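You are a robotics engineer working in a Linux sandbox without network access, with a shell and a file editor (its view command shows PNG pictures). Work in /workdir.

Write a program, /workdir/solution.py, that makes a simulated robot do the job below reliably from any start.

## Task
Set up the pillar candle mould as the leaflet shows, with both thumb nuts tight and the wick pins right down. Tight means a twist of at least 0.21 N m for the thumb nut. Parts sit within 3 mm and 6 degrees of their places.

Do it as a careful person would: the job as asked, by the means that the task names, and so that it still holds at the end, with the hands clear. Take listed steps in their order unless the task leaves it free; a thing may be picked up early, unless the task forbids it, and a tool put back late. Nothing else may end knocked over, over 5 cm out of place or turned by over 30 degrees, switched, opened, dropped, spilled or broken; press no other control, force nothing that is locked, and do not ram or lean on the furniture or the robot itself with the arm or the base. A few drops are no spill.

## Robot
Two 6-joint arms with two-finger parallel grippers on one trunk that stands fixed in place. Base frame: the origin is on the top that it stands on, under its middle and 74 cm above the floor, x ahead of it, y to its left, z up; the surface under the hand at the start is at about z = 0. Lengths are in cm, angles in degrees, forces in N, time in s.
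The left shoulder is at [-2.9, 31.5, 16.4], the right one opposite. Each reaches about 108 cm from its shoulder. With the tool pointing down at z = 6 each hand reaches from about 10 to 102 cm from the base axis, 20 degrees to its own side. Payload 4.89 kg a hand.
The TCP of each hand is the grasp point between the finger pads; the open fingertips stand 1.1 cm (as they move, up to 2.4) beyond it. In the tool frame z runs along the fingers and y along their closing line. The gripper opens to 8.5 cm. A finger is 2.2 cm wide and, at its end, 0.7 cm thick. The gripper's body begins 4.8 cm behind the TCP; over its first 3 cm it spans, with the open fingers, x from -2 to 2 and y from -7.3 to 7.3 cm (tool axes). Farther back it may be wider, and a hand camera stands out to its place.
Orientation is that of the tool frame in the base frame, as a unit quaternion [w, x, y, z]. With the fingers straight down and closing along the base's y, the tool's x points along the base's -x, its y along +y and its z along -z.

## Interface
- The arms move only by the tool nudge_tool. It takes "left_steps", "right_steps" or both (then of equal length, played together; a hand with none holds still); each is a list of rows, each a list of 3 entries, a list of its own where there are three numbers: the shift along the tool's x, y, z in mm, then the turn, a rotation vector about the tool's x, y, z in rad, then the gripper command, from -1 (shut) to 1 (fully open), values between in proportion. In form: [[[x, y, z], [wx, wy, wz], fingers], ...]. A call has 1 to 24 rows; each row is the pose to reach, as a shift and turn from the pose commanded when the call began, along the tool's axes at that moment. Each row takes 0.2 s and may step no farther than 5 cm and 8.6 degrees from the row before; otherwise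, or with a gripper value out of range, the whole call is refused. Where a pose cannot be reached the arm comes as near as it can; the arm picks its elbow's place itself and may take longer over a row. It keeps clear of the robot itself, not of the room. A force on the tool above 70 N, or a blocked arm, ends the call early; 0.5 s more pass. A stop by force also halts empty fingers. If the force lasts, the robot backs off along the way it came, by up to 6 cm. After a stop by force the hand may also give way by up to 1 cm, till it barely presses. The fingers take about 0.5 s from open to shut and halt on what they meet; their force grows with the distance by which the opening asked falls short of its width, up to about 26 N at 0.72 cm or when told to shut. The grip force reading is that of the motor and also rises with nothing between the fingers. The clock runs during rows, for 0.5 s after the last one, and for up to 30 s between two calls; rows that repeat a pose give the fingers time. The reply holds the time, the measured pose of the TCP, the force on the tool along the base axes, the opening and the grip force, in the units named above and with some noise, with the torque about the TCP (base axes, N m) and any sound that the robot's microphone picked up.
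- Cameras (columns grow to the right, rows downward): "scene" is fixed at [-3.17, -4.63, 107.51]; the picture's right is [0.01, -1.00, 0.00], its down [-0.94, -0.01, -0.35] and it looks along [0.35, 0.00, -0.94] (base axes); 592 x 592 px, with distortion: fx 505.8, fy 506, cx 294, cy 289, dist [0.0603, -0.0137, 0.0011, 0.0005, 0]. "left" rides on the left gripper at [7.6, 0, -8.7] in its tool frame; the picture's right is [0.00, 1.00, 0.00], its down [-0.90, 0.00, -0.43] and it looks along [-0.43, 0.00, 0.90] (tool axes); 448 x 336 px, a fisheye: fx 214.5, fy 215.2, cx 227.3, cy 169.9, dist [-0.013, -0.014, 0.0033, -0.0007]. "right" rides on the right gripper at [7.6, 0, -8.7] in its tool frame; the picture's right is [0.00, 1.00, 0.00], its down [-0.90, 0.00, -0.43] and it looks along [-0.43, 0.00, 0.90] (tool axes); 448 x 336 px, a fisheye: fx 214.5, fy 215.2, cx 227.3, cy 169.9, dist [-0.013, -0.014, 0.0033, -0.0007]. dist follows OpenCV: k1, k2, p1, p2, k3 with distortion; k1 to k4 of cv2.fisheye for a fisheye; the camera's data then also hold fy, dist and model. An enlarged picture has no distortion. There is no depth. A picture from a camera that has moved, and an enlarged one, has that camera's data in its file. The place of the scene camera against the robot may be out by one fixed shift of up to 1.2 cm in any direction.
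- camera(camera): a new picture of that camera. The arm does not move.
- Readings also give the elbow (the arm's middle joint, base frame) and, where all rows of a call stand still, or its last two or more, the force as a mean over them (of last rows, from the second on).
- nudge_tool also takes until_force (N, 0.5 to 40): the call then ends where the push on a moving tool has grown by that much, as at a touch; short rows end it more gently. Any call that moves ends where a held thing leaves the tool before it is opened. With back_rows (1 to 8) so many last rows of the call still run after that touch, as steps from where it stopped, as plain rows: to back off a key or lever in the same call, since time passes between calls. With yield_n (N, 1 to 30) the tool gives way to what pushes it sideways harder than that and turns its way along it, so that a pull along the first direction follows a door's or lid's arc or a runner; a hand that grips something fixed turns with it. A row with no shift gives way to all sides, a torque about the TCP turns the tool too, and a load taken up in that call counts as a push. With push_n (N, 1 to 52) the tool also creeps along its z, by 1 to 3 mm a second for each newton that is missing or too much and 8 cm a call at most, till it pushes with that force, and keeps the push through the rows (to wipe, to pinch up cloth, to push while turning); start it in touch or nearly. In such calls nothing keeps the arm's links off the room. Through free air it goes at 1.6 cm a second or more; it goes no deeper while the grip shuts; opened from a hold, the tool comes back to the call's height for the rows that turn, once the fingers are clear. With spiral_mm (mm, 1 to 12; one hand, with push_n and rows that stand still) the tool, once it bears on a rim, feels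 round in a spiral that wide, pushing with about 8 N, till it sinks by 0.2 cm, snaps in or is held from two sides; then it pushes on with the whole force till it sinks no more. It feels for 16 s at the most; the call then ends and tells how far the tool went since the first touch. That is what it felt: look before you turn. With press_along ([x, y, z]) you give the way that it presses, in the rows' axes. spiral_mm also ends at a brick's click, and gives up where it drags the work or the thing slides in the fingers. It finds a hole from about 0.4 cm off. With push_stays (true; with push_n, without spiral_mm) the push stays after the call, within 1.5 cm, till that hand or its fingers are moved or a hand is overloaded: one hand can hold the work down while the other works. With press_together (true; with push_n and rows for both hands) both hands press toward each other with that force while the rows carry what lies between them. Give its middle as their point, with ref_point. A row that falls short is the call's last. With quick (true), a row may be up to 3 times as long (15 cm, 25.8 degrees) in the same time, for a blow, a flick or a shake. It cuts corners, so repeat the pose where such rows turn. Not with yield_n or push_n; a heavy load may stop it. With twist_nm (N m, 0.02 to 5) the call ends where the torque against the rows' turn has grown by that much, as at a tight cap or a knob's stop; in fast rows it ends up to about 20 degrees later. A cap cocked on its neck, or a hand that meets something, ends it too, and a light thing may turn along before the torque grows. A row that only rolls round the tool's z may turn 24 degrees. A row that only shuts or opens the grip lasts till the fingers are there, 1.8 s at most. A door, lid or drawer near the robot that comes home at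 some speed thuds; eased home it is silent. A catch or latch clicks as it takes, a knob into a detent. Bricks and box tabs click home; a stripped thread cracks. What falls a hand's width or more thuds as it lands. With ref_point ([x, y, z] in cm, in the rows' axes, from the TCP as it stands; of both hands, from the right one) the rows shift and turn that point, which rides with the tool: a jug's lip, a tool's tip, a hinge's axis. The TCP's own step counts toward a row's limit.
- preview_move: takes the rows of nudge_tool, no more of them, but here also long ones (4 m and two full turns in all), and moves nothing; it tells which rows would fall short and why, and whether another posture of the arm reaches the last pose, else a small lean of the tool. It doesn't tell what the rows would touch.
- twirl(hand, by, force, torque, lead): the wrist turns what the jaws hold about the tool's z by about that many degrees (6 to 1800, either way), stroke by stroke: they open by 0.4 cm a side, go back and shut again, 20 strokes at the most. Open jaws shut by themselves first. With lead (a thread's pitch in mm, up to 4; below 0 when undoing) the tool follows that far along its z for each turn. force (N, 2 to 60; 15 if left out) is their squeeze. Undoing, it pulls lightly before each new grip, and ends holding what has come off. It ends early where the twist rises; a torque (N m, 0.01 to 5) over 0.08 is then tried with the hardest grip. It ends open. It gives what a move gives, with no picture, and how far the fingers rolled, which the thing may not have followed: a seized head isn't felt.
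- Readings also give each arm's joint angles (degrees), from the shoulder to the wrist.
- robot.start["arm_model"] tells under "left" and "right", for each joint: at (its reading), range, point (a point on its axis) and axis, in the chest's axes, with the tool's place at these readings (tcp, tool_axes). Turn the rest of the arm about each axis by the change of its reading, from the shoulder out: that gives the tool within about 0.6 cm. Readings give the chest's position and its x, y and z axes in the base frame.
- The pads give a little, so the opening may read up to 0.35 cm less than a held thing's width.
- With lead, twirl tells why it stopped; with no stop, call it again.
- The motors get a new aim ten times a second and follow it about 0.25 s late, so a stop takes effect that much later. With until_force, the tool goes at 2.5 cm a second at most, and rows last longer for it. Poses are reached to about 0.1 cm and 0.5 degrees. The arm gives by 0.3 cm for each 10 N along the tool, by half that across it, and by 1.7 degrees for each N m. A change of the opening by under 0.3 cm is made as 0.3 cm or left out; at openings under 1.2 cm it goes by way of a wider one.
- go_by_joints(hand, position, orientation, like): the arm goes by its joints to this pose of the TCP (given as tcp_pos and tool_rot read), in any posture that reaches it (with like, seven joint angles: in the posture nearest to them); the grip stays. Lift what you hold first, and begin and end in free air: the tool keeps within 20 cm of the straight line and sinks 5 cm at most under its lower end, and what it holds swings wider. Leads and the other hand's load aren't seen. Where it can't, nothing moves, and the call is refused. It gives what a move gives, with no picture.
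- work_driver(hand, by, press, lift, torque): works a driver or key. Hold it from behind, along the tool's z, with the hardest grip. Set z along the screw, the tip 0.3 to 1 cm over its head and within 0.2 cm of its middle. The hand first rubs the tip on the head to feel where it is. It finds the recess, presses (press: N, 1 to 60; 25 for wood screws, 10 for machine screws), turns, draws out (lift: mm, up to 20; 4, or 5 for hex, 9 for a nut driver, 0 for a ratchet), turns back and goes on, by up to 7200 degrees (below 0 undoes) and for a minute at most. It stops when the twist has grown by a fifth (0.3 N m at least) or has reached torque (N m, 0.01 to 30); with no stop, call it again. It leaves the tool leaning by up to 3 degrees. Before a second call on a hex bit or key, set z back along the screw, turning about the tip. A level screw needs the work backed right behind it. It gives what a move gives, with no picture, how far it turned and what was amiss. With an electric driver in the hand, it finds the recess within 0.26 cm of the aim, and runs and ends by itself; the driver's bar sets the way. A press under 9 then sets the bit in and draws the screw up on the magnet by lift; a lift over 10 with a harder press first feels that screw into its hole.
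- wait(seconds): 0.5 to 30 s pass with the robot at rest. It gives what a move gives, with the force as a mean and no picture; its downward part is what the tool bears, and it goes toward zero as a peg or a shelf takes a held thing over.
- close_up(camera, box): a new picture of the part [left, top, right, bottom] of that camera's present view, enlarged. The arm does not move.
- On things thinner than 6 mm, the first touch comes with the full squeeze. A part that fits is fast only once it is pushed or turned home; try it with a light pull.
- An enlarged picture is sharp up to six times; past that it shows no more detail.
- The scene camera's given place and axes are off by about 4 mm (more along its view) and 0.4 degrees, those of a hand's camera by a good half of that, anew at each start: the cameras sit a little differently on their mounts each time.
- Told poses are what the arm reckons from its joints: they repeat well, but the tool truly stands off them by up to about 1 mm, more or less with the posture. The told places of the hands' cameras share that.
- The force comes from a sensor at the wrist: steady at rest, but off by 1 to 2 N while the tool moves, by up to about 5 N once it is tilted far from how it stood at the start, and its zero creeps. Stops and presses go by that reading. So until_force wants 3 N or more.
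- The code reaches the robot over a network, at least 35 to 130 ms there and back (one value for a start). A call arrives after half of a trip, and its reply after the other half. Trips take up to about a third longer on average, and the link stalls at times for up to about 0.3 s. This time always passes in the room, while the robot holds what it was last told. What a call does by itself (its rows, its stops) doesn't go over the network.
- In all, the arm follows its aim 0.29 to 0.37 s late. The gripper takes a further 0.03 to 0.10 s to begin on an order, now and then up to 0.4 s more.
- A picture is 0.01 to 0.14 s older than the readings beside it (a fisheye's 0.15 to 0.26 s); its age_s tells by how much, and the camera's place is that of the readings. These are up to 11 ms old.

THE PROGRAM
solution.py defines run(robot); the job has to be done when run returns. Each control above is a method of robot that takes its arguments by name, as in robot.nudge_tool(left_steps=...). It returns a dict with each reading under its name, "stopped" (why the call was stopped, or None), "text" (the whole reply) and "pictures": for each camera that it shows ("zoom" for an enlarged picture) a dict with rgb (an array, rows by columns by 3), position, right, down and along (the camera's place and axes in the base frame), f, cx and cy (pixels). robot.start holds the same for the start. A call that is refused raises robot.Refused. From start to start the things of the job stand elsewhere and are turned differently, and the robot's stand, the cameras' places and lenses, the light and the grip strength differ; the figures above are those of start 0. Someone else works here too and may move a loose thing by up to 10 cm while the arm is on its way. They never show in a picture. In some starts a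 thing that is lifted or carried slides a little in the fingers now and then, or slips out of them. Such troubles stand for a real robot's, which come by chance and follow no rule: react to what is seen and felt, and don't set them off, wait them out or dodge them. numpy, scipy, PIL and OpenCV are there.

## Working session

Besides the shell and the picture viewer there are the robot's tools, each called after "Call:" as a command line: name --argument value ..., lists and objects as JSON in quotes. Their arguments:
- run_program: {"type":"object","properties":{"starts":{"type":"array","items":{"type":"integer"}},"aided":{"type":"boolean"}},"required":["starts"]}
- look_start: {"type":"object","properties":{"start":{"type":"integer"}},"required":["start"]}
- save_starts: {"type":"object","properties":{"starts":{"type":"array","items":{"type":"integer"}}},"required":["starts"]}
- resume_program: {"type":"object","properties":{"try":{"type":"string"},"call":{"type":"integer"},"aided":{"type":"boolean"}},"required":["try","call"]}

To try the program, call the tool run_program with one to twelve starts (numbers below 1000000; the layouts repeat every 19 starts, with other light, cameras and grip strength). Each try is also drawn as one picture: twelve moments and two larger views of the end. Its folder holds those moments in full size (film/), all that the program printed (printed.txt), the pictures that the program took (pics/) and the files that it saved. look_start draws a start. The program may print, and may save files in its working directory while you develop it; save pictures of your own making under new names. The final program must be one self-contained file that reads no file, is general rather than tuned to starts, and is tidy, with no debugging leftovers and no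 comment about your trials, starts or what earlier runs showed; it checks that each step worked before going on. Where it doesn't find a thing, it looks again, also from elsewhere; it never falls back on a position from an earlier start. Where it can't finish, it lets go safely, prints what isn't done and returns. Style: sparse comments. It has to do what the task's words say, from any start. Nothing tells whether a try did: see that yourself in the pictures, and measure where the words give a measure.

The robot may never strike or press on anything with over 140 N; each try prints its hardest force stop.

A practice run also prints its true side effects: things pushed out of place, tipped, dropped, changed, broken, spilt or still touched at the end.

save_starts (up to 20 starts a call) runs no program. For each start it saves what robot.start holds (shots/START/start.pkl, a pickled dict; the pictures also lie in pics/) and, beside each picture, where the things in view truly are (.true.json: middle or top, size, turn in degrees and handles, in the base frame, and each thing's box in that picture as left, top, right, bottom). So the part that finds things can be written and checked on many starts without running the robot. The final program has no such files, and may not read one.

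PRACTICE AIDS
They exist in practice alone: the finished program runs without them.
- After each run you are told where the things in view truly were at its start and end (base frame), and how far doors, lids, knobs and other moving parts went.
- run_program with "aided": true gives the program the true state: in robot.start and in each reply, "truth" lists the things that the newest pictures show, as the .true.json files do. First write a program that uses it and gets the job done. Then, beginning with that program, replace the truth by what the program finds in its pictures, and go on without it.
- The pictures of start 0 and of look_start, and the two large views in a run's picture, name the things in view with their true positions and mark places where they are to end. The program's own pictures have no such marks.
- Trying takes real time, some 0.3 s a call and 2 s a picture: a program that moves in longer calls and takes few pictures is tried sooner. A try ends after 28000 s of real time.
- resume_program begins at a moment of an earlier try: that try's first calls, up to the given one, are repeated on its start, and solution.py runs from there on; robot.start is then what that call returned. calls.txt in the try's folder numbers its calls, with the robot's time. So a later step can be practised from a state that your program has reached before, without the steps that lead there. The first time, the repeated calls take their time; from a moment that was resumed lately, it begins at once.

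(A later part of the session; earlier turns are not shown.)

Call:
run_program --starts '[1000,1001,1002,1003,1004,1005,1006,1007,1008,1009]' --aided false

```text
start 1000: the program ran to its end; ended at 1275 s after 1045 calls; force stops 0; side effects: none; picture: runs/024_start1000/film.png
truly, at the start (base frame, cm): mould base middle [35.4, 1.5, 6.2], turned 154.0 degrees; round seal middle [17.4, 27.4, 0.9], turned -37.0 degrees; round mould tube middle [23.3, 39.4, 5.7], turned 173.0 degrees; wick pin middle [31.3, -32.8, 7.2], turned -87.0 degrees; hexagonal seal middle [38.3, 21.8, 2.3], turned 77.0 degrees; hexagonal mould tube middle [34.6, 35.6, 5.7], turned -123.0 degrees; wick pin middle [37.3, -32.5, 7.2], turned -87.0 degrees; square seal middle [46.1, 28.6, 2.3], turned 26.0 degrees; square mould tube middle [47.5, 49.1, 2.2], turned 113.0 degrees; wick pin middle [43.3, -32.1, 7.2], turned -87.0 degrees; clamp bar middle [34.5, -17.2, 3.0], turned 3.0 degrees; thumb nut middle [28.0, -25.6, 2.2], turned 93.0 degrees; thumb nut middle [37.9, -25.0, 2.2], turned 93.0 degrees; mould leaflet middle [62.0, 4.2, 13.3], turned -90.0 degrees; napkin middle [35.8, -51.8, 1.6], its own corners [[33.5, -56.1, 0.1], [28.0, -50.7, 0.4], [31.9, -40.3, 2.9], [45.5, -58.1, 0.1]], 34% lying open; clamp board middle [35.0, -25.2, 2.5], turned -87.0 degrees
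truly, at the end (base frame, cm): mould base middle [35.3, 1.3, 6.2], turned 154.0 degrees; round seal middle [41.2, -1.6, 2.1], turned -163.0 degrees; round mould tube middle [41.2, -1.6, 5.9], turned 90.0 degrees; wick pin middle [41.2, -1.6, 7.1], turned -44.0 degrees; hexagonal seal middle [35.3, 1.3, 2.1], turned 34.0 degrees; hexagonal mould tube middle [35.3, 1.3, 5.9], turned -146.0 degrees; wick pin middle [35.3, 1.4, 7.1], turned -32.0 degrees; square seal middle [29.4, 4.2, 2.1], turned -27.0 degrees; square mould tube middle [29.4, 4.2, 5.9], turned -117.0 degrees; wick pin middle [29.4, 4.3, 7.1], turned -34.0 degrees; clamp bar middle [35.3, 1.3, 10.6], turned -26.0 degrees; thumb nut middle [24.9, 6.4, 11.8], turned 174.0 degrees; thumb nut middle [45.7, -3.8, 11.8], turned 124.0 degrees; napkin middle [35.8, -51.8, 1.6], its own corners [[33.5, -56.1, 0.1], [28.0, -50.7, 0.4], [31.9, -40.3, 2.9], [45.5, -58.1, 0.1]], 34% lying open; purple t-shirt middle [64.4, 42.5, 3.9], its own corners (two of the hem, then the upper outer ends) [[56.4, 43.0, 0.6], [64.0, 44.8, 0.5], [66.1, 32.7, 0.5], [58.4, 49.8, 0.7]], the middle of its top edge [73.6, 37.3, 0.5], 17% lying open; clamp board middle [35.0, -25.2, 2.5], turned -87.0 degrees
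The mould is set up.

start 1001: the program ran to its end; ended at 1202 s after 970 calls; force stops 0; side effects: none; picture: runs/024_start1001/film.png
truly, at the start (base frame, cm): mould base middle [33.7, -1.1, 6.2], turned 8.0 degrees; round seal middle [17.9, 15.9, 0.9], turned -18.0 degrees; round mould tube middle [20.4, 29.6, 5.7], turned 29.0 degrees; wick pin middle [30.4, -37.0, 7.2], turned -89.0 degrees; hexagonal seal middle [34.9, 16.9, 2.3], turned -87.0 degrees; hexagonal mould tube middle [38.8, 30.3, 5.7], turned -4.0 degrees; wick pin middle [36.4, -36.9, 7.2], turned -89.0 degrees; square seal middle [46.0, 29.1, 2.3], turned -67.0 degrees; square mould tube middle [45.5, 12.5, 5.7], turned -169.0 degrees; wick pin middle [42.4, -36.9, 7.2], turned -89.0 degrees; clamp bar middle [34.4, -21.5, 3.0], turned 1.0 degrees; thumb nut middle [25.0, -33.4, 2.2], turned 39.0 degrees; thumb nut middle [37.4, -29.5, 2.2], turned 91.0 degrees; napkin middle [35.9, -56.8, 1.6], its own corners [[33.5, -61.1, 0.1], [28.0, -55.7, 0.4], [31.9, -45.3, 2.9], [45.5, -63.1, 0.1]], 34% lying open; mould leaflet middle [61.3, -7.3, 13.3], turned -93.0 degrees; clamp board middle [34.4, -29.5, 2.5], turned -89.0 degrees
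truly, at the end (base frame, cm): mould base middle [33.7, -1.2, 6.2], turned 9.0 degrees; round seal middle [27.2, -2.2, 2.1], turned -28.0 degrees; round mould tube middle [27.2, -2.2, 5.9], turned -31.0 degrees; wick pin middle [27.1, -2.1, 7.1], turned -27.0 degrees; hexagonal seal middle [33.7, -1.2, 2.1], turned -111.0 degrees; hexagonal mould tube middle [33.7, -1.2, 5.9], turned -51.0 degrees; wick pin middle [40.2, -0.1, 7.1], turned -37.0 degrees; square seal middle [40.1, -0.2, 2.1], turned 99.0 degrees; square mould tube middle [40.1, -0.2, 5.9], turned -171.0 degrees; wick pin middle [33.6, -1.1, 7.1], turned -37.0 degrees; clamp bar middle [33.7, -1.1, 10.6], turned 8.0 degrees; thumb nut middle [45.1, 0.6, 11.8], turned 62.0 degrees; thumb nut middle [22.2, -2.9, 11.8], turned 130.0 degrees; clamp board middle [34.4, -29.5, 2.5], turned -89.0 degrees; purple t-shirt middle [64.5, 37.5, 3.9], its own corners (two of the hem, then the upper outer ends) [[56.4, 38.0, 0.6], [64.0, 39.8, 0.5], [66.1, 27.7, 0.5], [58.4, 44.8, 0.7]], the middle of its top edge [73.6, 32.3, 0.5], 17% lying open; napkin middle [35.9, -56.8, 1.6], its own corners [[33.5, -61.1, 0.1], [28.0, -55.7, 0.4], [31.9, -45.3, 2.9], [45.5, -63.1, 0.1]], 34% lying open
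The mould is set up.

start 1002: the program ran to its end; ended at 1378 s after 1052 calls; force stops 0; side effects: none; picture: runs/024_start1002/film.png
truly, at the start (base frame, cm): mould base middle [31.0, -4.1, 6.2], turned -167.0 degrees; round seal middle [19.7, 20.4, 1.6], turned -101.0 degrees; round mould tube middle [16.9, 29.9, 2.5], turned -89.0 degrees; wick pin middle [30.4, -36.2, 7.2], turned -89.0 degrees; hexagonal seal middle [47.7, 28.3, 2.3], turned -88.0 degrees; hexagonal mould tube middle [32.4, 20.7, 5.7], turned 141.0 degrees; wick pin middle [36.4, -36.1, 7.2], turned -89.0 degrees; square seal middle [42.0, 21.3, 2.3], turned 102.0 degrees; square mould tube middle [35.3, 44.4, 2.2], turned 159.0 degrees; wick pin middle [42.4, -36.1, 7.2], turned -89.0 degrees; clamp bar middle [34.3, -20.7, 3.0], turned 1.0 degrees; thumb nut middle [27.4, -28.8, 2.2], turned 91.0 degrees; thumb nut middle [37.4, -28.7, 2.2], turned 91.0 degrees; mould leaflet middle [61.7, -4.0, 13.3], turned -88.0 degrees; napkin middle [35.9, -56.8, 1.6], its own corners [[33.5, -61.1, 0.1], [28.0, -55.7, 0.4], [31.9, -45.3, 2.9], [45.5, -63.1, 0.1]], 34% lying open; clamp board middle [34.4, -28.7, 2.5], turned -89.0 degrees
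truly, at the end (base frame, cm): mould base middle [31.0, -4.4, 6.2], turned -167.0 degrees; round seal middle [37.5, -2.9, 2.1], turned 171.0 degrees; round mould tube middle [37.5, -2.9, 5.9], turned -59.0 degrees; wick pin middle [37.4, -2.9, 7.1], turned -44.0 degrees; hexagonal seal middle [31.0, -4.4, 2.1], turned -107.0 degrees; hexagonal mould tube middle [31.0, -4.5, 5.9], turned 133.0 degrees; wick pin middle [31.0, -4.4, 7.1], turned -33.0 degrees; square seal middle [24.5, -5.9, 2.1], turned 103.0 degrees; square mould tube middle [24.5, -5.9, 5.9], turned -167.0 degrees; wick pin middle [24.5, -5.9, 7.1], turned -31.0 degrees; clamp bar middle [30.9, -4.4, 10.6], turned 13.0 degrees; thumb nut middle [42.3, -1.8, 11.8], turned 134.0 degrees; thumb nut middle [19.7, -7.0, 11.8], turned 141.0 degrees; clamp board middle [34.4, -28.7, 2.5], turned -89.0 degrees; purple t-shirt middle [64.5, 37.5, 3.9], its own corners (two of the hem, then the upper outer ends) [[56.4, 38.0, 0.6], [64.0, 39.8, 0.5], [66.1, 27.7, 0.5], [58.4, 44.8, 0.7]], the middle of its top edge [73.6, 32.3, 0.5], 17% lying open; napkin middle [35.9, -56.8, 1.6], its own corners [[33.5, -61.1, 0.1], [28.0, -55.7, 0.4], [31.9, -45.3, 2.9], [45.5, -63.1, 0.1]], 34% lying open
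The mould is set up.

start 1003: the program ran to its end; ended at 1367 s after 1099 calls; force stops 0; side effects: none; picture: runs/024_start1003/film.png
truly, at the start (base frame, cm): mould base middle [37.0, -4.0, 6.2], turned 116.0 degrees; round seal middle [25.8, 24.6, 2.3], turned -149.0 degrees; round mould tube middle [16.1, 31.1, 2.5], turned -72.0 degrees; wick pin middle [30.4, -39.6, 7.2], turned -90.0 degrees; hexagonal seal middle [37.6, 16.4, 2.3], turned 28.0 degrees; hexagonal mould tube middle [35.7, 30.7, 5.7], turned -89.0 degrees; wick pin middle [36.4, -39.6, 7.2], turned -90.0 degrees; square seal middle [45.8, 36.1, 2.3], turned -13.0 degrees; square mould tube middle [42.2, 28.6, 5.7], turned -1.0 degrees; wick pin middle [42.4, -39.6, 7.2], turned -90.0 degrees; clamp bar middle [34.6, -24.1, 3.0], turned 0.0 degrees; thumb nut middle [27.5, -32.1, 2.2], turned 90.0 degrees; thumb nut middle [37.5, -32.2, 2.2], turned 90.0 degrees; napkin middle [35.9, -56.8, 1.6], its own corners [[33.5, -61.1, 0.1], [28.0, -55.7, 0.4], [31.9, -45.3, 2.9], [45.5, -63.1, 0.1]], 34% lying open; clamp board middle [34.5, -32.1, 2.5], turned -90.0 degrees; mould leaflet middle [62.8, -2.6, 13.3], turned -90.0 degrees
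truly, at the end (base frame, cm): mould base middle [36.8, -4.1, 6.2], turned 116.0 degrees; round seal middle [39.7, -10.0, 2.1], turned -164.0 degrees; round mould tube middle [39.8, -10.0, 5.9], turned -68.0 degrees; wick pin middle [39.7, -10.0, 7.1], turned -38.0 degrees; hexagonal seal middle [36.8, -4.1, 2.1], turned -4.0 degrees; hexagonal mould tube middle [36.9, -4.1, 5.9], turned 176.0 degrees; wick pin middle [34.0, 1.9, 7.1], turned -32.0 degrees; square seal middle [34.0, 1.8, 2.1], turned -64.0 degrees; square mould tube middle [34.0, 1.8, 5.9], turned -64.0 degrees; wick pin middle [36.9, -4.1, 7.1], turned -41.0 degrees; clamp bar middle [36.9, -4.0, 10.6], turned 116.0 degrees; thumb nut middle [31.8, 6.4, 11.8], turned 149.0 degrees; thumb nut middle [41.9, -14.5, 11.8], turned 117.0 degrees; clamp board middle [34.5, -32.1, 2.5], turned -90.0 degrees; purple t-shirt middle [64.5, 37.5, 3.9], its own corners (two of the hem, then the upper outer ends) [[56.4, 38.0, 0.6], [64.0, 39.8, 0.5], [66.1, 27.7, 0.5], [58.4, 44.8, 0.7]], the middle of its top edge [73.6, 32.3, 0.5], 17% lying open; napkin middle [35.9, -56.8, 1.6], its own corners [[33.5, -61.1, 0.1], [28.0, -55.7, 0.4], [31.9, -45.3, 2.9], [45.5, -63.1, 0.1]], 34% lying open
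placing the clamp bar: the clamp bar is not in the hand
The mould is set up.

start 1004: the program ran to its end; ended at 1327 s after 1014 calls; force stops 0; side effects: none; picture: runs/024_start1004/film.png
truly, at the start (base frame, cm): mould base middle [25.2, 1.9, 6.2], turned 3.0 degrees; round seal middle [16.3, 31.6, 2.1], turned 56.0 degrees; round mould tube middle [15.4, 53.1, 2.5], turned 20.0 degrees; wick pin middle [26.7, -29.9, 7.2], turned -90.0 degrees; hexagonal seal middle [38.8, 22.4, 1.9], turned 42.0 degrees; hexagonal mould tube middle [30.2, 47.4, 5.7], turned -2.0 degrees; wick pin middle [32.7, -29.9, 7.2], turned -90.0 degrees; square seal middle [39.8, 29.5, 2.3], turned -90.0 degrees; square mould tube middle [27.9, 26.0, 5.7], turned 95.0 degrees; wick pin middle [38.7, -29.9, 7.2], turned -90.0 degrees; clamp bar middle [30.8, -14.5, 3.0], turned 0.0 degrees; thumb nut middle [22.1, -26.3, 2.2], turned 69.0 degrees; thumb nut middle [33.8, -22.5, 2.2], turned 90.0 degrees; purple t-shirt middle [59.4, 47.5, 3.9], its own corners (two of the hem, then the upper outer ends) [[51.4, 48.0, 0.6], [59.0, 49.8, 0.5], [61.1, 37.7, 0.5], [53.4, 54.8, 0.7]], the middle of its top edge [68.6, 42.3, 0.5], 17% lying open; laundry basket middle [58.6, 46.5, 4.5], turned -90.0 degrees; napkin middle [30.8, -46.8, 1.6], its own corners [[28.5, -51.1, 0.1], [23.0, -45.7, 0.4], [26.8, -35.6, 2.8], [40.5, -53.1, 0.1]], 34% lying open
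truly, at the end (base frame, cm): mould base middle [25.2, 1.7, 6.2], turned 3.0 degrees; round seal middle [18.7, 1.3, 2.1], turned 79.0 degrees; round mould tube middle [18.6, 1.3, 5.9], turned 171.0 degrees; wick pin middle [25.2, 1.7, 7.1], turned 9.0 degrees; hexagonal seal middle [25.2, 1.6, 2.1], turned 4.0 degrees; hexagonal mould tube middle [25.3, 1.7, 5.9], turned -56.0 degrees; wick pin middle [18.7, 1.3, 7.1], turned -33.0 degrees; square seal middle [31.8, 2.0, 2.1], turned 93.0 degrees; square mould tube middle [31.8, 2.1, 5.9], turned 93.0 degrees; wick pin middle [31.9, 2.0, 7.1], turned -49.0 degrees; clamp bar middle [25.3, 1.7, 10.6], turned 3.0 degrees; thumb nut middle [36.8, 2.4, 11.8], turned 8.0 degrees; thumb nut middle [13.6, 1.0, 11.8], turned 152.0 degrees; napkin middle [30.8, -46.8, 1.6], its own corners [[28.5, -51.1, 0.1], [23.0, -45.7, 0.4], [26.8, -35.6, 2.8], [40.5, -53.1, 0.1]], 34% lying open; purple t-shirt middle [59.4, 47.5, 3.9], its own corners (two of the hem, then the upper outer ends) [[51.4, 48.0, 0.6], [59.0, 49.8, 0.5], [61.1, 37.7, 0.5], [53.4, 54.8, 0.7]], the middle of its top edge [68.6, 42.3, 0.5], 17% lying open; laundry basket middle [58.6, 46.5, 4.5], turned -90.0 degrees
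The mould is set up.

start 1005: the program ran to its end; ended at 1167 s after 944 calls; force stops 0; side effects: none; picture: runs/024_start1005/film.png
truly, at the start (base frame, cm): mould base middle [29.2, -3.6, 6.2], turned -170.0 degrees; round seal middle [22.8, 18.5, 2.3], turned 146.0 degrees; round mould tube middle [29.1, 31.3, 5.7], turned -3.0 degrees; wick pin middle [31.7, -44.9, 7.2], turned -90.0 degrees; hexagonal seal middle [46.5, 9.4, 2.3], turned 12.0 degrees; hexagonal mould tube middle [47.3, 23.3, 5.7], turned -136.0 degrees; wick pin middle [37.7, -44.9, 7.2], turned -90.0 degrees; square seal middle [43.1, 33.2, 2.1], turned 46.0 degrees; square mould tube middle [34.2, 13.0, 5.7], turned 149.0 degrees; wick pin middle [43.7, -44.9, 7.2], turned -90.0 degrees; clamp bar middle [35.8, -29.5, 3.0], turned 0.0 degrees; thumb nut middle [28.8, -37.5, 2.2], turned 90.0 degrees; thumb nut middle [38.8, -37.5, 2.2], turned 90.0 degrees; mould leaflet middle [62.3, -7.0, 13.3], turned -89.0 degrees; napkin middle [35.9, -61.8, 1.6], its own corners [[33.5, -66.1, 0.1], [28.0, -60.7, 0.4], [31.8, -50.6, 2.8], [45.5, -68.1, 0.1]], 34% lying open; tube board middle [35.8, 20.5, 0.7], turned -90.0 degrees
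truly, at the end (base frame, cm): mould base middle [29.2, -3.9, 6.2], turned -170.0 degrees; round seal middle [35.6, -2.7, 2.1], turned 137.0 degrees; round mould tube middle [35.6, -2.7, 5.9], turned -72.0 degrees; wick pin middle [29.2, -3.9, 7.1], turned -6.0 degrees; hexagonal seal middle [29.1, -3.9, 2.1], turned 10.0 degrees; hexagonal mould tube middle [29.1, -3.9, 5.9], turned -170.0 degrees; wick pin middle [22.6, -5.0, 7.1], turned -1.0 degrees; square seal middle [22.7, -5.1, 2.1], turned 10.0 degrees; square mould tube middle [22.7, -5.1, 5.9], turned -170.0 degrees; wick pin middle [35.6, -2.7, 7.1], turned -33.0 degrees; clamp bar middle [29.1, -3.9, 10.6], turned 10.0 degrees; thumb nut middle [17.7, -5.9, 11.8], turned 85.0 degrees; thumb nut middle [40.6, -1.8, 11.8], turned 131.0 degrees; clamp board middle [35.8, -37.5, 2.5], turned -90.0 degrees; purple t-shirt middle [64.5, 32.5, 3.9], its own corners (two of the hem, then the upper outer ends) [[56.4, 33.0, 0.6], [64.0, 34.8, 0.5], [66.1, 22.7, 0.5], [58.4, 39.8, 0.7]], the middle of its top edge [73.6, 27.3, 0.5], 17% lying open; laundry basket middle [63.6, 31.5, 4.5], turned -90.0 degrees
The mould is set up.

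start 1006: the program ran to its end; ended at 1231 s after 1018 calls; force stops 0; side effects: none; picture: runs/024_start1006/film.png
truly, at the start (base frame, cm): mould base middle [34.3, 4.1, 6.2], turned -176.0 degrees; round seal middle [17.9, 25.3, 0.9], turned -83.0 degrees; round mould tube middle [27.3, 34.0, 5.7], turned -175.0 degrees; wick pin middle [30.7, -37.7, 7.2], turned -80.0 degrees; hexagonal seal middle [31.1, 15.3, 2.3], turned -29.0 degrees; hexagonal mould tube middle [39.5, 24.6, 5.7], turned -161.0 degrees; wick pin middle [36.6, -36.6, 7.2], turned -80.0 degrees; square seal middle [39.5, 16.0, 2.3], turned -155.0 degrees; square mould tube middle [44.7, 37.4, 5.7], turned -67.0 degrees; wick pin middle [42.5, -35.5, 7.2], turned -80.0 degrees; clamp bar middle [32.0, -21.7, 3.0], turned 10.0 degrees; thumb nut middle [26.5, -30.8, 2.2], turned 100.0 degrees; thumb nut middle [36.4, -29.0, 2.2], turned 100.0 degrees; mould leaflet middle [62.9, -1.2, 13.3], turned -91.0 degrees; napkin middle [35.9, -56.8, 1.6], its own corners [[33.5, -61.1, 0.1], [28.0, -55.7, 0.4], [31.9, -45.3, 2.9], [45.5, -63.1, 0.1]], 34% lying open; clamp board middle [33.4, -29.6, 2.5], turned -80.0 degrees
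truly, at the end (base frame, cm): mould base middle [34.2, 4.0, 6.2], turned -176.0 degrees; round seal middle [40.9, 4.5, 2.1], turned 93.0 degrees; round mould tube middle [40.9, 4.4, 5.9], turned 104.0 degrees; wick pin middle [40.8, 4.5, 7.1], turned -19.0 degrees; hexagonal seal middle [34.2, 4.0, 2.1], turned -56.0 degrees; hexagonal mould tube middle [34.2, 4.0, 5.9], turned 124.0 degrees; wick pin middle [27.6, 3.5, 7.1], turned -15.0 degrees; square seal middle [27.7, 3.5, 2.1], turned -86.0 degrees; square mould tube middle [27.6, 3.5, 5.9], turned -86.0 degrees; wick pin middle [34.2, 4.0, 7.1], turned -31.0 degrees; clamp bar middle [34.2, 4.0, 10.6], turned 4.0 degrees; thumb nut middle [22.7, 3.2, 11.8], turned 67.0 degrees; thumb nut middle [45.8, 4.8, 11.8], turned 128.0 degrees; clamp board middle [33.4, -29.6, 2.5], turned -80.0 degrees; purple t-shirt middle [64.5, 37.5, 3.9], its own corners (two of the hem, then the upper outer ends) [[56.4, 38.0, 0.6], [64.0, 39.8, 0.5], [66.1, 27.7, 0.5], [58.4, 44.8, 0.7]], the middle of its top edge [73.6, 32.3, 0.5], 17% lying open; napkin middle [35.9, -56.8, 1.6], its own corners [[33.5, -61.1, 0.1], [28.0, -55.7, 0.4], [31.9, -45.3, 2.9], [45.5, -63.1, 0.1]], 34% lying open
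The mould is set up.

start 1007: the program ran to its end; ended at 1259 s after 917 calls; force stops 0; side effects: none; picture: runs/024_start1007/film.png
truly, at the start (base frame, cm): mould base middle [33.0, -1.2, 6.2], turned 141.0 degrees; round seal middle [24.1, 29.5, 2.3], turned 164.0 degrees; round mould tube middle [18.4, 17.1, 4.3], turned 43.0 degrees; wick pin middle [31.7, -34.9, 7.2], turned -90.0 degrees; hexagonal seal middle [47.6, 40.6, 2.3], turned 97.0 degrees; hexagonal mould tube middle [35.7, 32.2, 5.7], turned 149.0 degrees; wick pin middle [37.7, -34.9, 7.2], turned -90.0 degrees; square seal middle [46.3, 31.3, 2.3], turned -116.0 degrees; square mould tube middle [36.2, 41.0, 5.7], turned 164.0 degrees; wick pin middle [43.7, -34.9, 7.2], turned -90.0 degrees; clamp bar middle [35.8, -19.5, 3.0], turned 0.0 degrees; thumb nut middle [26.5, -30.4, 2.2], turned 149.0 degrees; thumb nut middle [38.8, -27.5, 2.2], turned 90.0 degrees; mould leaflet middle [62.2, -1.9, 13.3], turned -91.0 degrees; napkin middle [35.8, -51.8, 1.6], its own corners [[33.5, -56.1, 0.1], [28.0, -50.7, 0.4], [31.8, -40.6, 2.8], [45.5, -58.1, 0.1]], 34% lying open; clamp board middle [35.8, -27.5, 2.5], turned -90.0 degrees
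truly, at the end (base frame, cm): mould base middle [32.8, -1.3, 6.2], turned 141.0 degrees; round seal middle [37.9, -5.5, 2.1], turned 45.0 degrees; round mould tube middle [37.9, -5.5, 5.9], turned 44.0 degrees; wick pin middle [37.9, -5.5, 7.1], turned -43.0 degrees; hexagonal seal middle [32.8, -1.4, 2.1], turned 20.0 degrees; hexagonal mould tube middle [32.8, -1.3, 5.9], turned 80.0 degrees; wick pin middle [32.8, -1.3, 7.1], turned -24.0 degrees; square seal middle [27.8, 2.8, 2.1], turned -129.0 degrees; square mould tube middle [27.7, 2.9, 5.9], turned 141.0 degrees; wick pin middle [27.7, 2.9, 7.1], turned -23.0 degrees; clamp bar middle [32.8, -1.3, 10.6], turned -39.0 degrees; thumb nut middle [23.8, 6.0, 11.8], turned -144.0 degrees; thumb nut middle [41.8, -8.7, 11.8], turned 108.0 degrees; napkin middle [35.8, -51.8, 1.6], its own corners [[33.5, -56.1, 0.1], [28.0, -50.7, 0.4], [31.8, -40.6, 2.8], [45.5, -58.1, 0.1]], 34% lying open; clamp board middle [35.8, -27.5, 2.5], turned -90.0 degrees; purple t-shirt middle [64.4, 42.5, 3.9], its own corners (two of the hem, then the upper outer ends) [[56.4, 43.0, 0.6], [64.0, 44.8, 0.5], [66.1, 32.7, 0.5], [58.4, 49.8, 0.7]], the middle of its top edge [73.6, 37.3, 0.5], 17% lying open
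The mould is set up.

start 1008: the program ran to its end; ended at 1196 s after 969 calls; force stops 0; side effects: none; picture: runs/024_start1008/film.png
truly, at the start (base frame, cm): mould base middle [29.0, 0.1, 6.2], turned -140.0 degrees; round seal middle [21.9, 33.1, 2.3], turned 134.0 degrees; round mould tube middle [14.6, 17.7, 4.3], turned 144.0 degrees; wick pin middle [26.7, -34.3, 7.2], turned -89.0 degrees; hexagonal seal middle [31.9, 19.2, 2.3], turned 162.0 degrees; hexagonal mould tube middle [41.4, 25.2, 5.7], turned -57.0 degrees; wick pin middle [32.6, -34.2, 7.2], turned -89.0 degrees; square seal middle [33.6, 29.3, 2.3], turned -149.0 degrees; square mould tube middle [29.9, 49.6, 2.2], turned -172.0 degrees; wick pin middle [38.7, -34.0, 7.2], turned -89.0 degrees; clamp bar middle [30.4, -18.7, 3.0], turned 1.0 degrees; thumb nut middle [22.9, -27.6, 2.2], turned 159.0 degrees; thumb nut middle [33.6, -26.7, 2.2], turned 91.0 degrees; mould leaflet middle [57.2, 1.0, 13.3], turned -93.0 degrees; napkin middle [30.8, -51.8, 1.6], its own corners [[28.5, -56.1, 0.1], [23.0, -50.7, 0.4], [26.9, -40.3, 2.9], [40.5, -58.1, 0.1]], 34% lying open; clamp board middle [30.6, -26.7, 2.5], turned -89.0 degrees
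truly, at the end (base frame, cm): mould base middle [29.0, -0.1, 6.2], turned -139.0 degrees; round seal middle [34.0, 4.2, 2.1], turned -25.0 degrees; round mould tube middle [34.0, 4.2, 5.9], turned -179.0 degrees; wick pin middle [29.0, -0.1, 7.1], turned -1.0 degrees; hexagonal seal middle [29.0, -0.1, 2.1], turned 160.0 degrees; hexagonal mould tube middle [28.9, -0.1, 5.9], turned -79.0 degrees; wick pin middle [33.9, 4.2, 7.1], turned -36.0 degrees; square seal middle [24.0, -4.4, 2.1], turned -50.0 degrees; square mould tube middle [24.0, -4.4, 5.9], turned 130.0 degrees; wick pin middle [24.0, -4.3, 7.1], turned -33.0 degrees; clamp bar middle [29.0, 0.0, 10.6], turned 41.0 degrees; thumb nut middle [20.2, -7.7, 11.8], turned 122.0 degrees; thumb nut middle [37.8, 7.5, 11.8], turned 126.0 degrees; napkin middle [30.8, -51.8, 1.6], its own corners [[28.5, -56.1, 0.1], [23.0, -50.7, 0.4], [26.9, -40.3, 2.9], [40.5, -58.1, 0.1]], 34% lying open; purple t-shirt middle [59.4, 42.5, 3.9], its own corners (two of the hem, then the upper outer ends) [[51.4, 43.0, 0.6], [59.0, 44.8, 0.5], [61.1, 32.7, 0.5], [53.4, 49.8, 0.7]], the middle of its top edge [68.6, 37.3, 0.5], 17% lying open; laundry basket middle [58.6, 41.5, 4.5], turned -90.0 degrees
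The mould is set up.

start 1009: the program ran to its end; ended at 1212 s after 978 calls; force stops 0; side effects: none; picture: runs/024_start1009/film.png
truly, at the start (base frame, cm): mould base middle [32.0, -9.2, 6.2], turned 60.0 degrees; round seal middle [13.6, 14.2, 0.9], turned -117.0 degrees; round mould tube middle [13.1, 26.6, 4.3], turned 128.0 degrees; wick pin middle [26.7, -45.0, 7.2], turned -90.0 degrees; hexagonal seal middle [30.8, 14.5, 2.3], turned -90.0 degrees; hexagonal mould tube middle [29.9, 22.8, 5.7], turned -23.0 degrees; wick pin middle [32.7, -45.0, 7.2], turned -90.0 degrees; square seal middle [39.7, 10.7, 2.3], turned 180.0 degrees; square mould tube middle [42.9, 29.6, 5.7], turned 77.0 degrees; wick pin middle [38.7, -45.0, 7.2], turned -90.0 degrees; clamp bar middle [30.8, -29.5, 3.0], turned 0.0 degrees; thumb nut middle [23.8, -37.5, 2.2], turned 90.0 degrees; thumb nut middle [33.8, -37.5, 2.2], turned 90.0 degrees; mould leaflet middle [57.5, -8.2, 13.3], turned -92.0 degrees; clamp board middle [30.8, -37.5, 2.5], turned -90.0 degrees
truly, at the end (base frame, cm): mould base middle [31.9, -9.3, 6.2], turned 59.0 degrees; round seal middle [28.6, -15.0, 2.1], turned -166.0 degrees; round mould tube middle [28.6, -15.0, 5.9], turned -4.0 degrees; wick pin middle [35.3, -3.5, 7.1], turned -36.0 degrees; hexagonal seal middle [32.0, -9.3, 2.1], turned -61.0 degrees; hexagonal mould tube middle [32.0, -9.3, 5.9], turned -61.0 degrees; wick pin middle [31.9, -9.3, 7.1], turned -16.0 degrees; square seal middle [35.3, -3.6, 2.1], turned 60.0 degrees; square mould tube middle [35.3, -3.6, 5.9], turned -30.0 degrees; wick pin middle [28.5, -14.9, 7.1], turned -28.0 degrees; clamp bar middle [31.9, -9.2, 10.6],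 turned 59.0 degrees; thumb nut middle [26.0, -19.3, 11.8], turned 31.0 degrees; thumb nut middle [37.8, 0.7, 11.8], turned 133.0 degrees; clamp board middle [30.8, -37.5, 2.5], turned -90.0 degrees; purple t-shirt middle [59.5, 32.5, 3.9], its own corners (two of the hem, then the upper outer ends) [[51.4, 33.0, 0.6], [59.0, 34.8, 0.5], [61.1, 22.7, 0.5], [53.4, 39.8, 0.7]], the middle of its top edge [68.6, 27.2, 0.5], 17% lying open; laundry basket middle [58.6, 31.5, 4.5], turned -90.0 degrees
The mould is set up.
```

```bash
cd /workdir; md5sum solution.py dev/final_clean.py.txt runs/024_start1003/solution.py; for d in runs/024_*; do echo "$d: $(tr '\n' '|' < $d/printed.txt) twirls=$(grep -c twirl $d/calls.txt)"; done; ls runs/024_start1003
```

```text
f7429bbdcf90e686644075bd5c9c1fd3  solution.py
f7429bbdcf90e686644075bd5c9c1fd3  dev/final_clean.py.txt
f7429bbdcf90e686644075bd5c9c1fd3  runs/024_start1003/solution.py
runs/024_start1000: The mould is set up.| twirls=8
runs/024_start1001: The mould is set up.| twirls=8
runs/024_start1002: The mould is set up.| twirls=10
runs/024_start1003: placing the clamp bar: the clamp bar is not in the hand|The mould is set up.| twirls=8
runs/024_start1004: The mould is set up.| twirls=8
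runs/024_start1005: The mould is set up.| twirls=8
runs/024_start1006: The mould is set up.| twirls=8
runs/024_start1007: The mould is set up.| twirls=8
runs/024_start1008: The mould is set up.| twirls=8
runs/024_start1009: The mould is set up.| twirls=8
calls.txt
film
film.png
pics
printed.txt
solution.py
```

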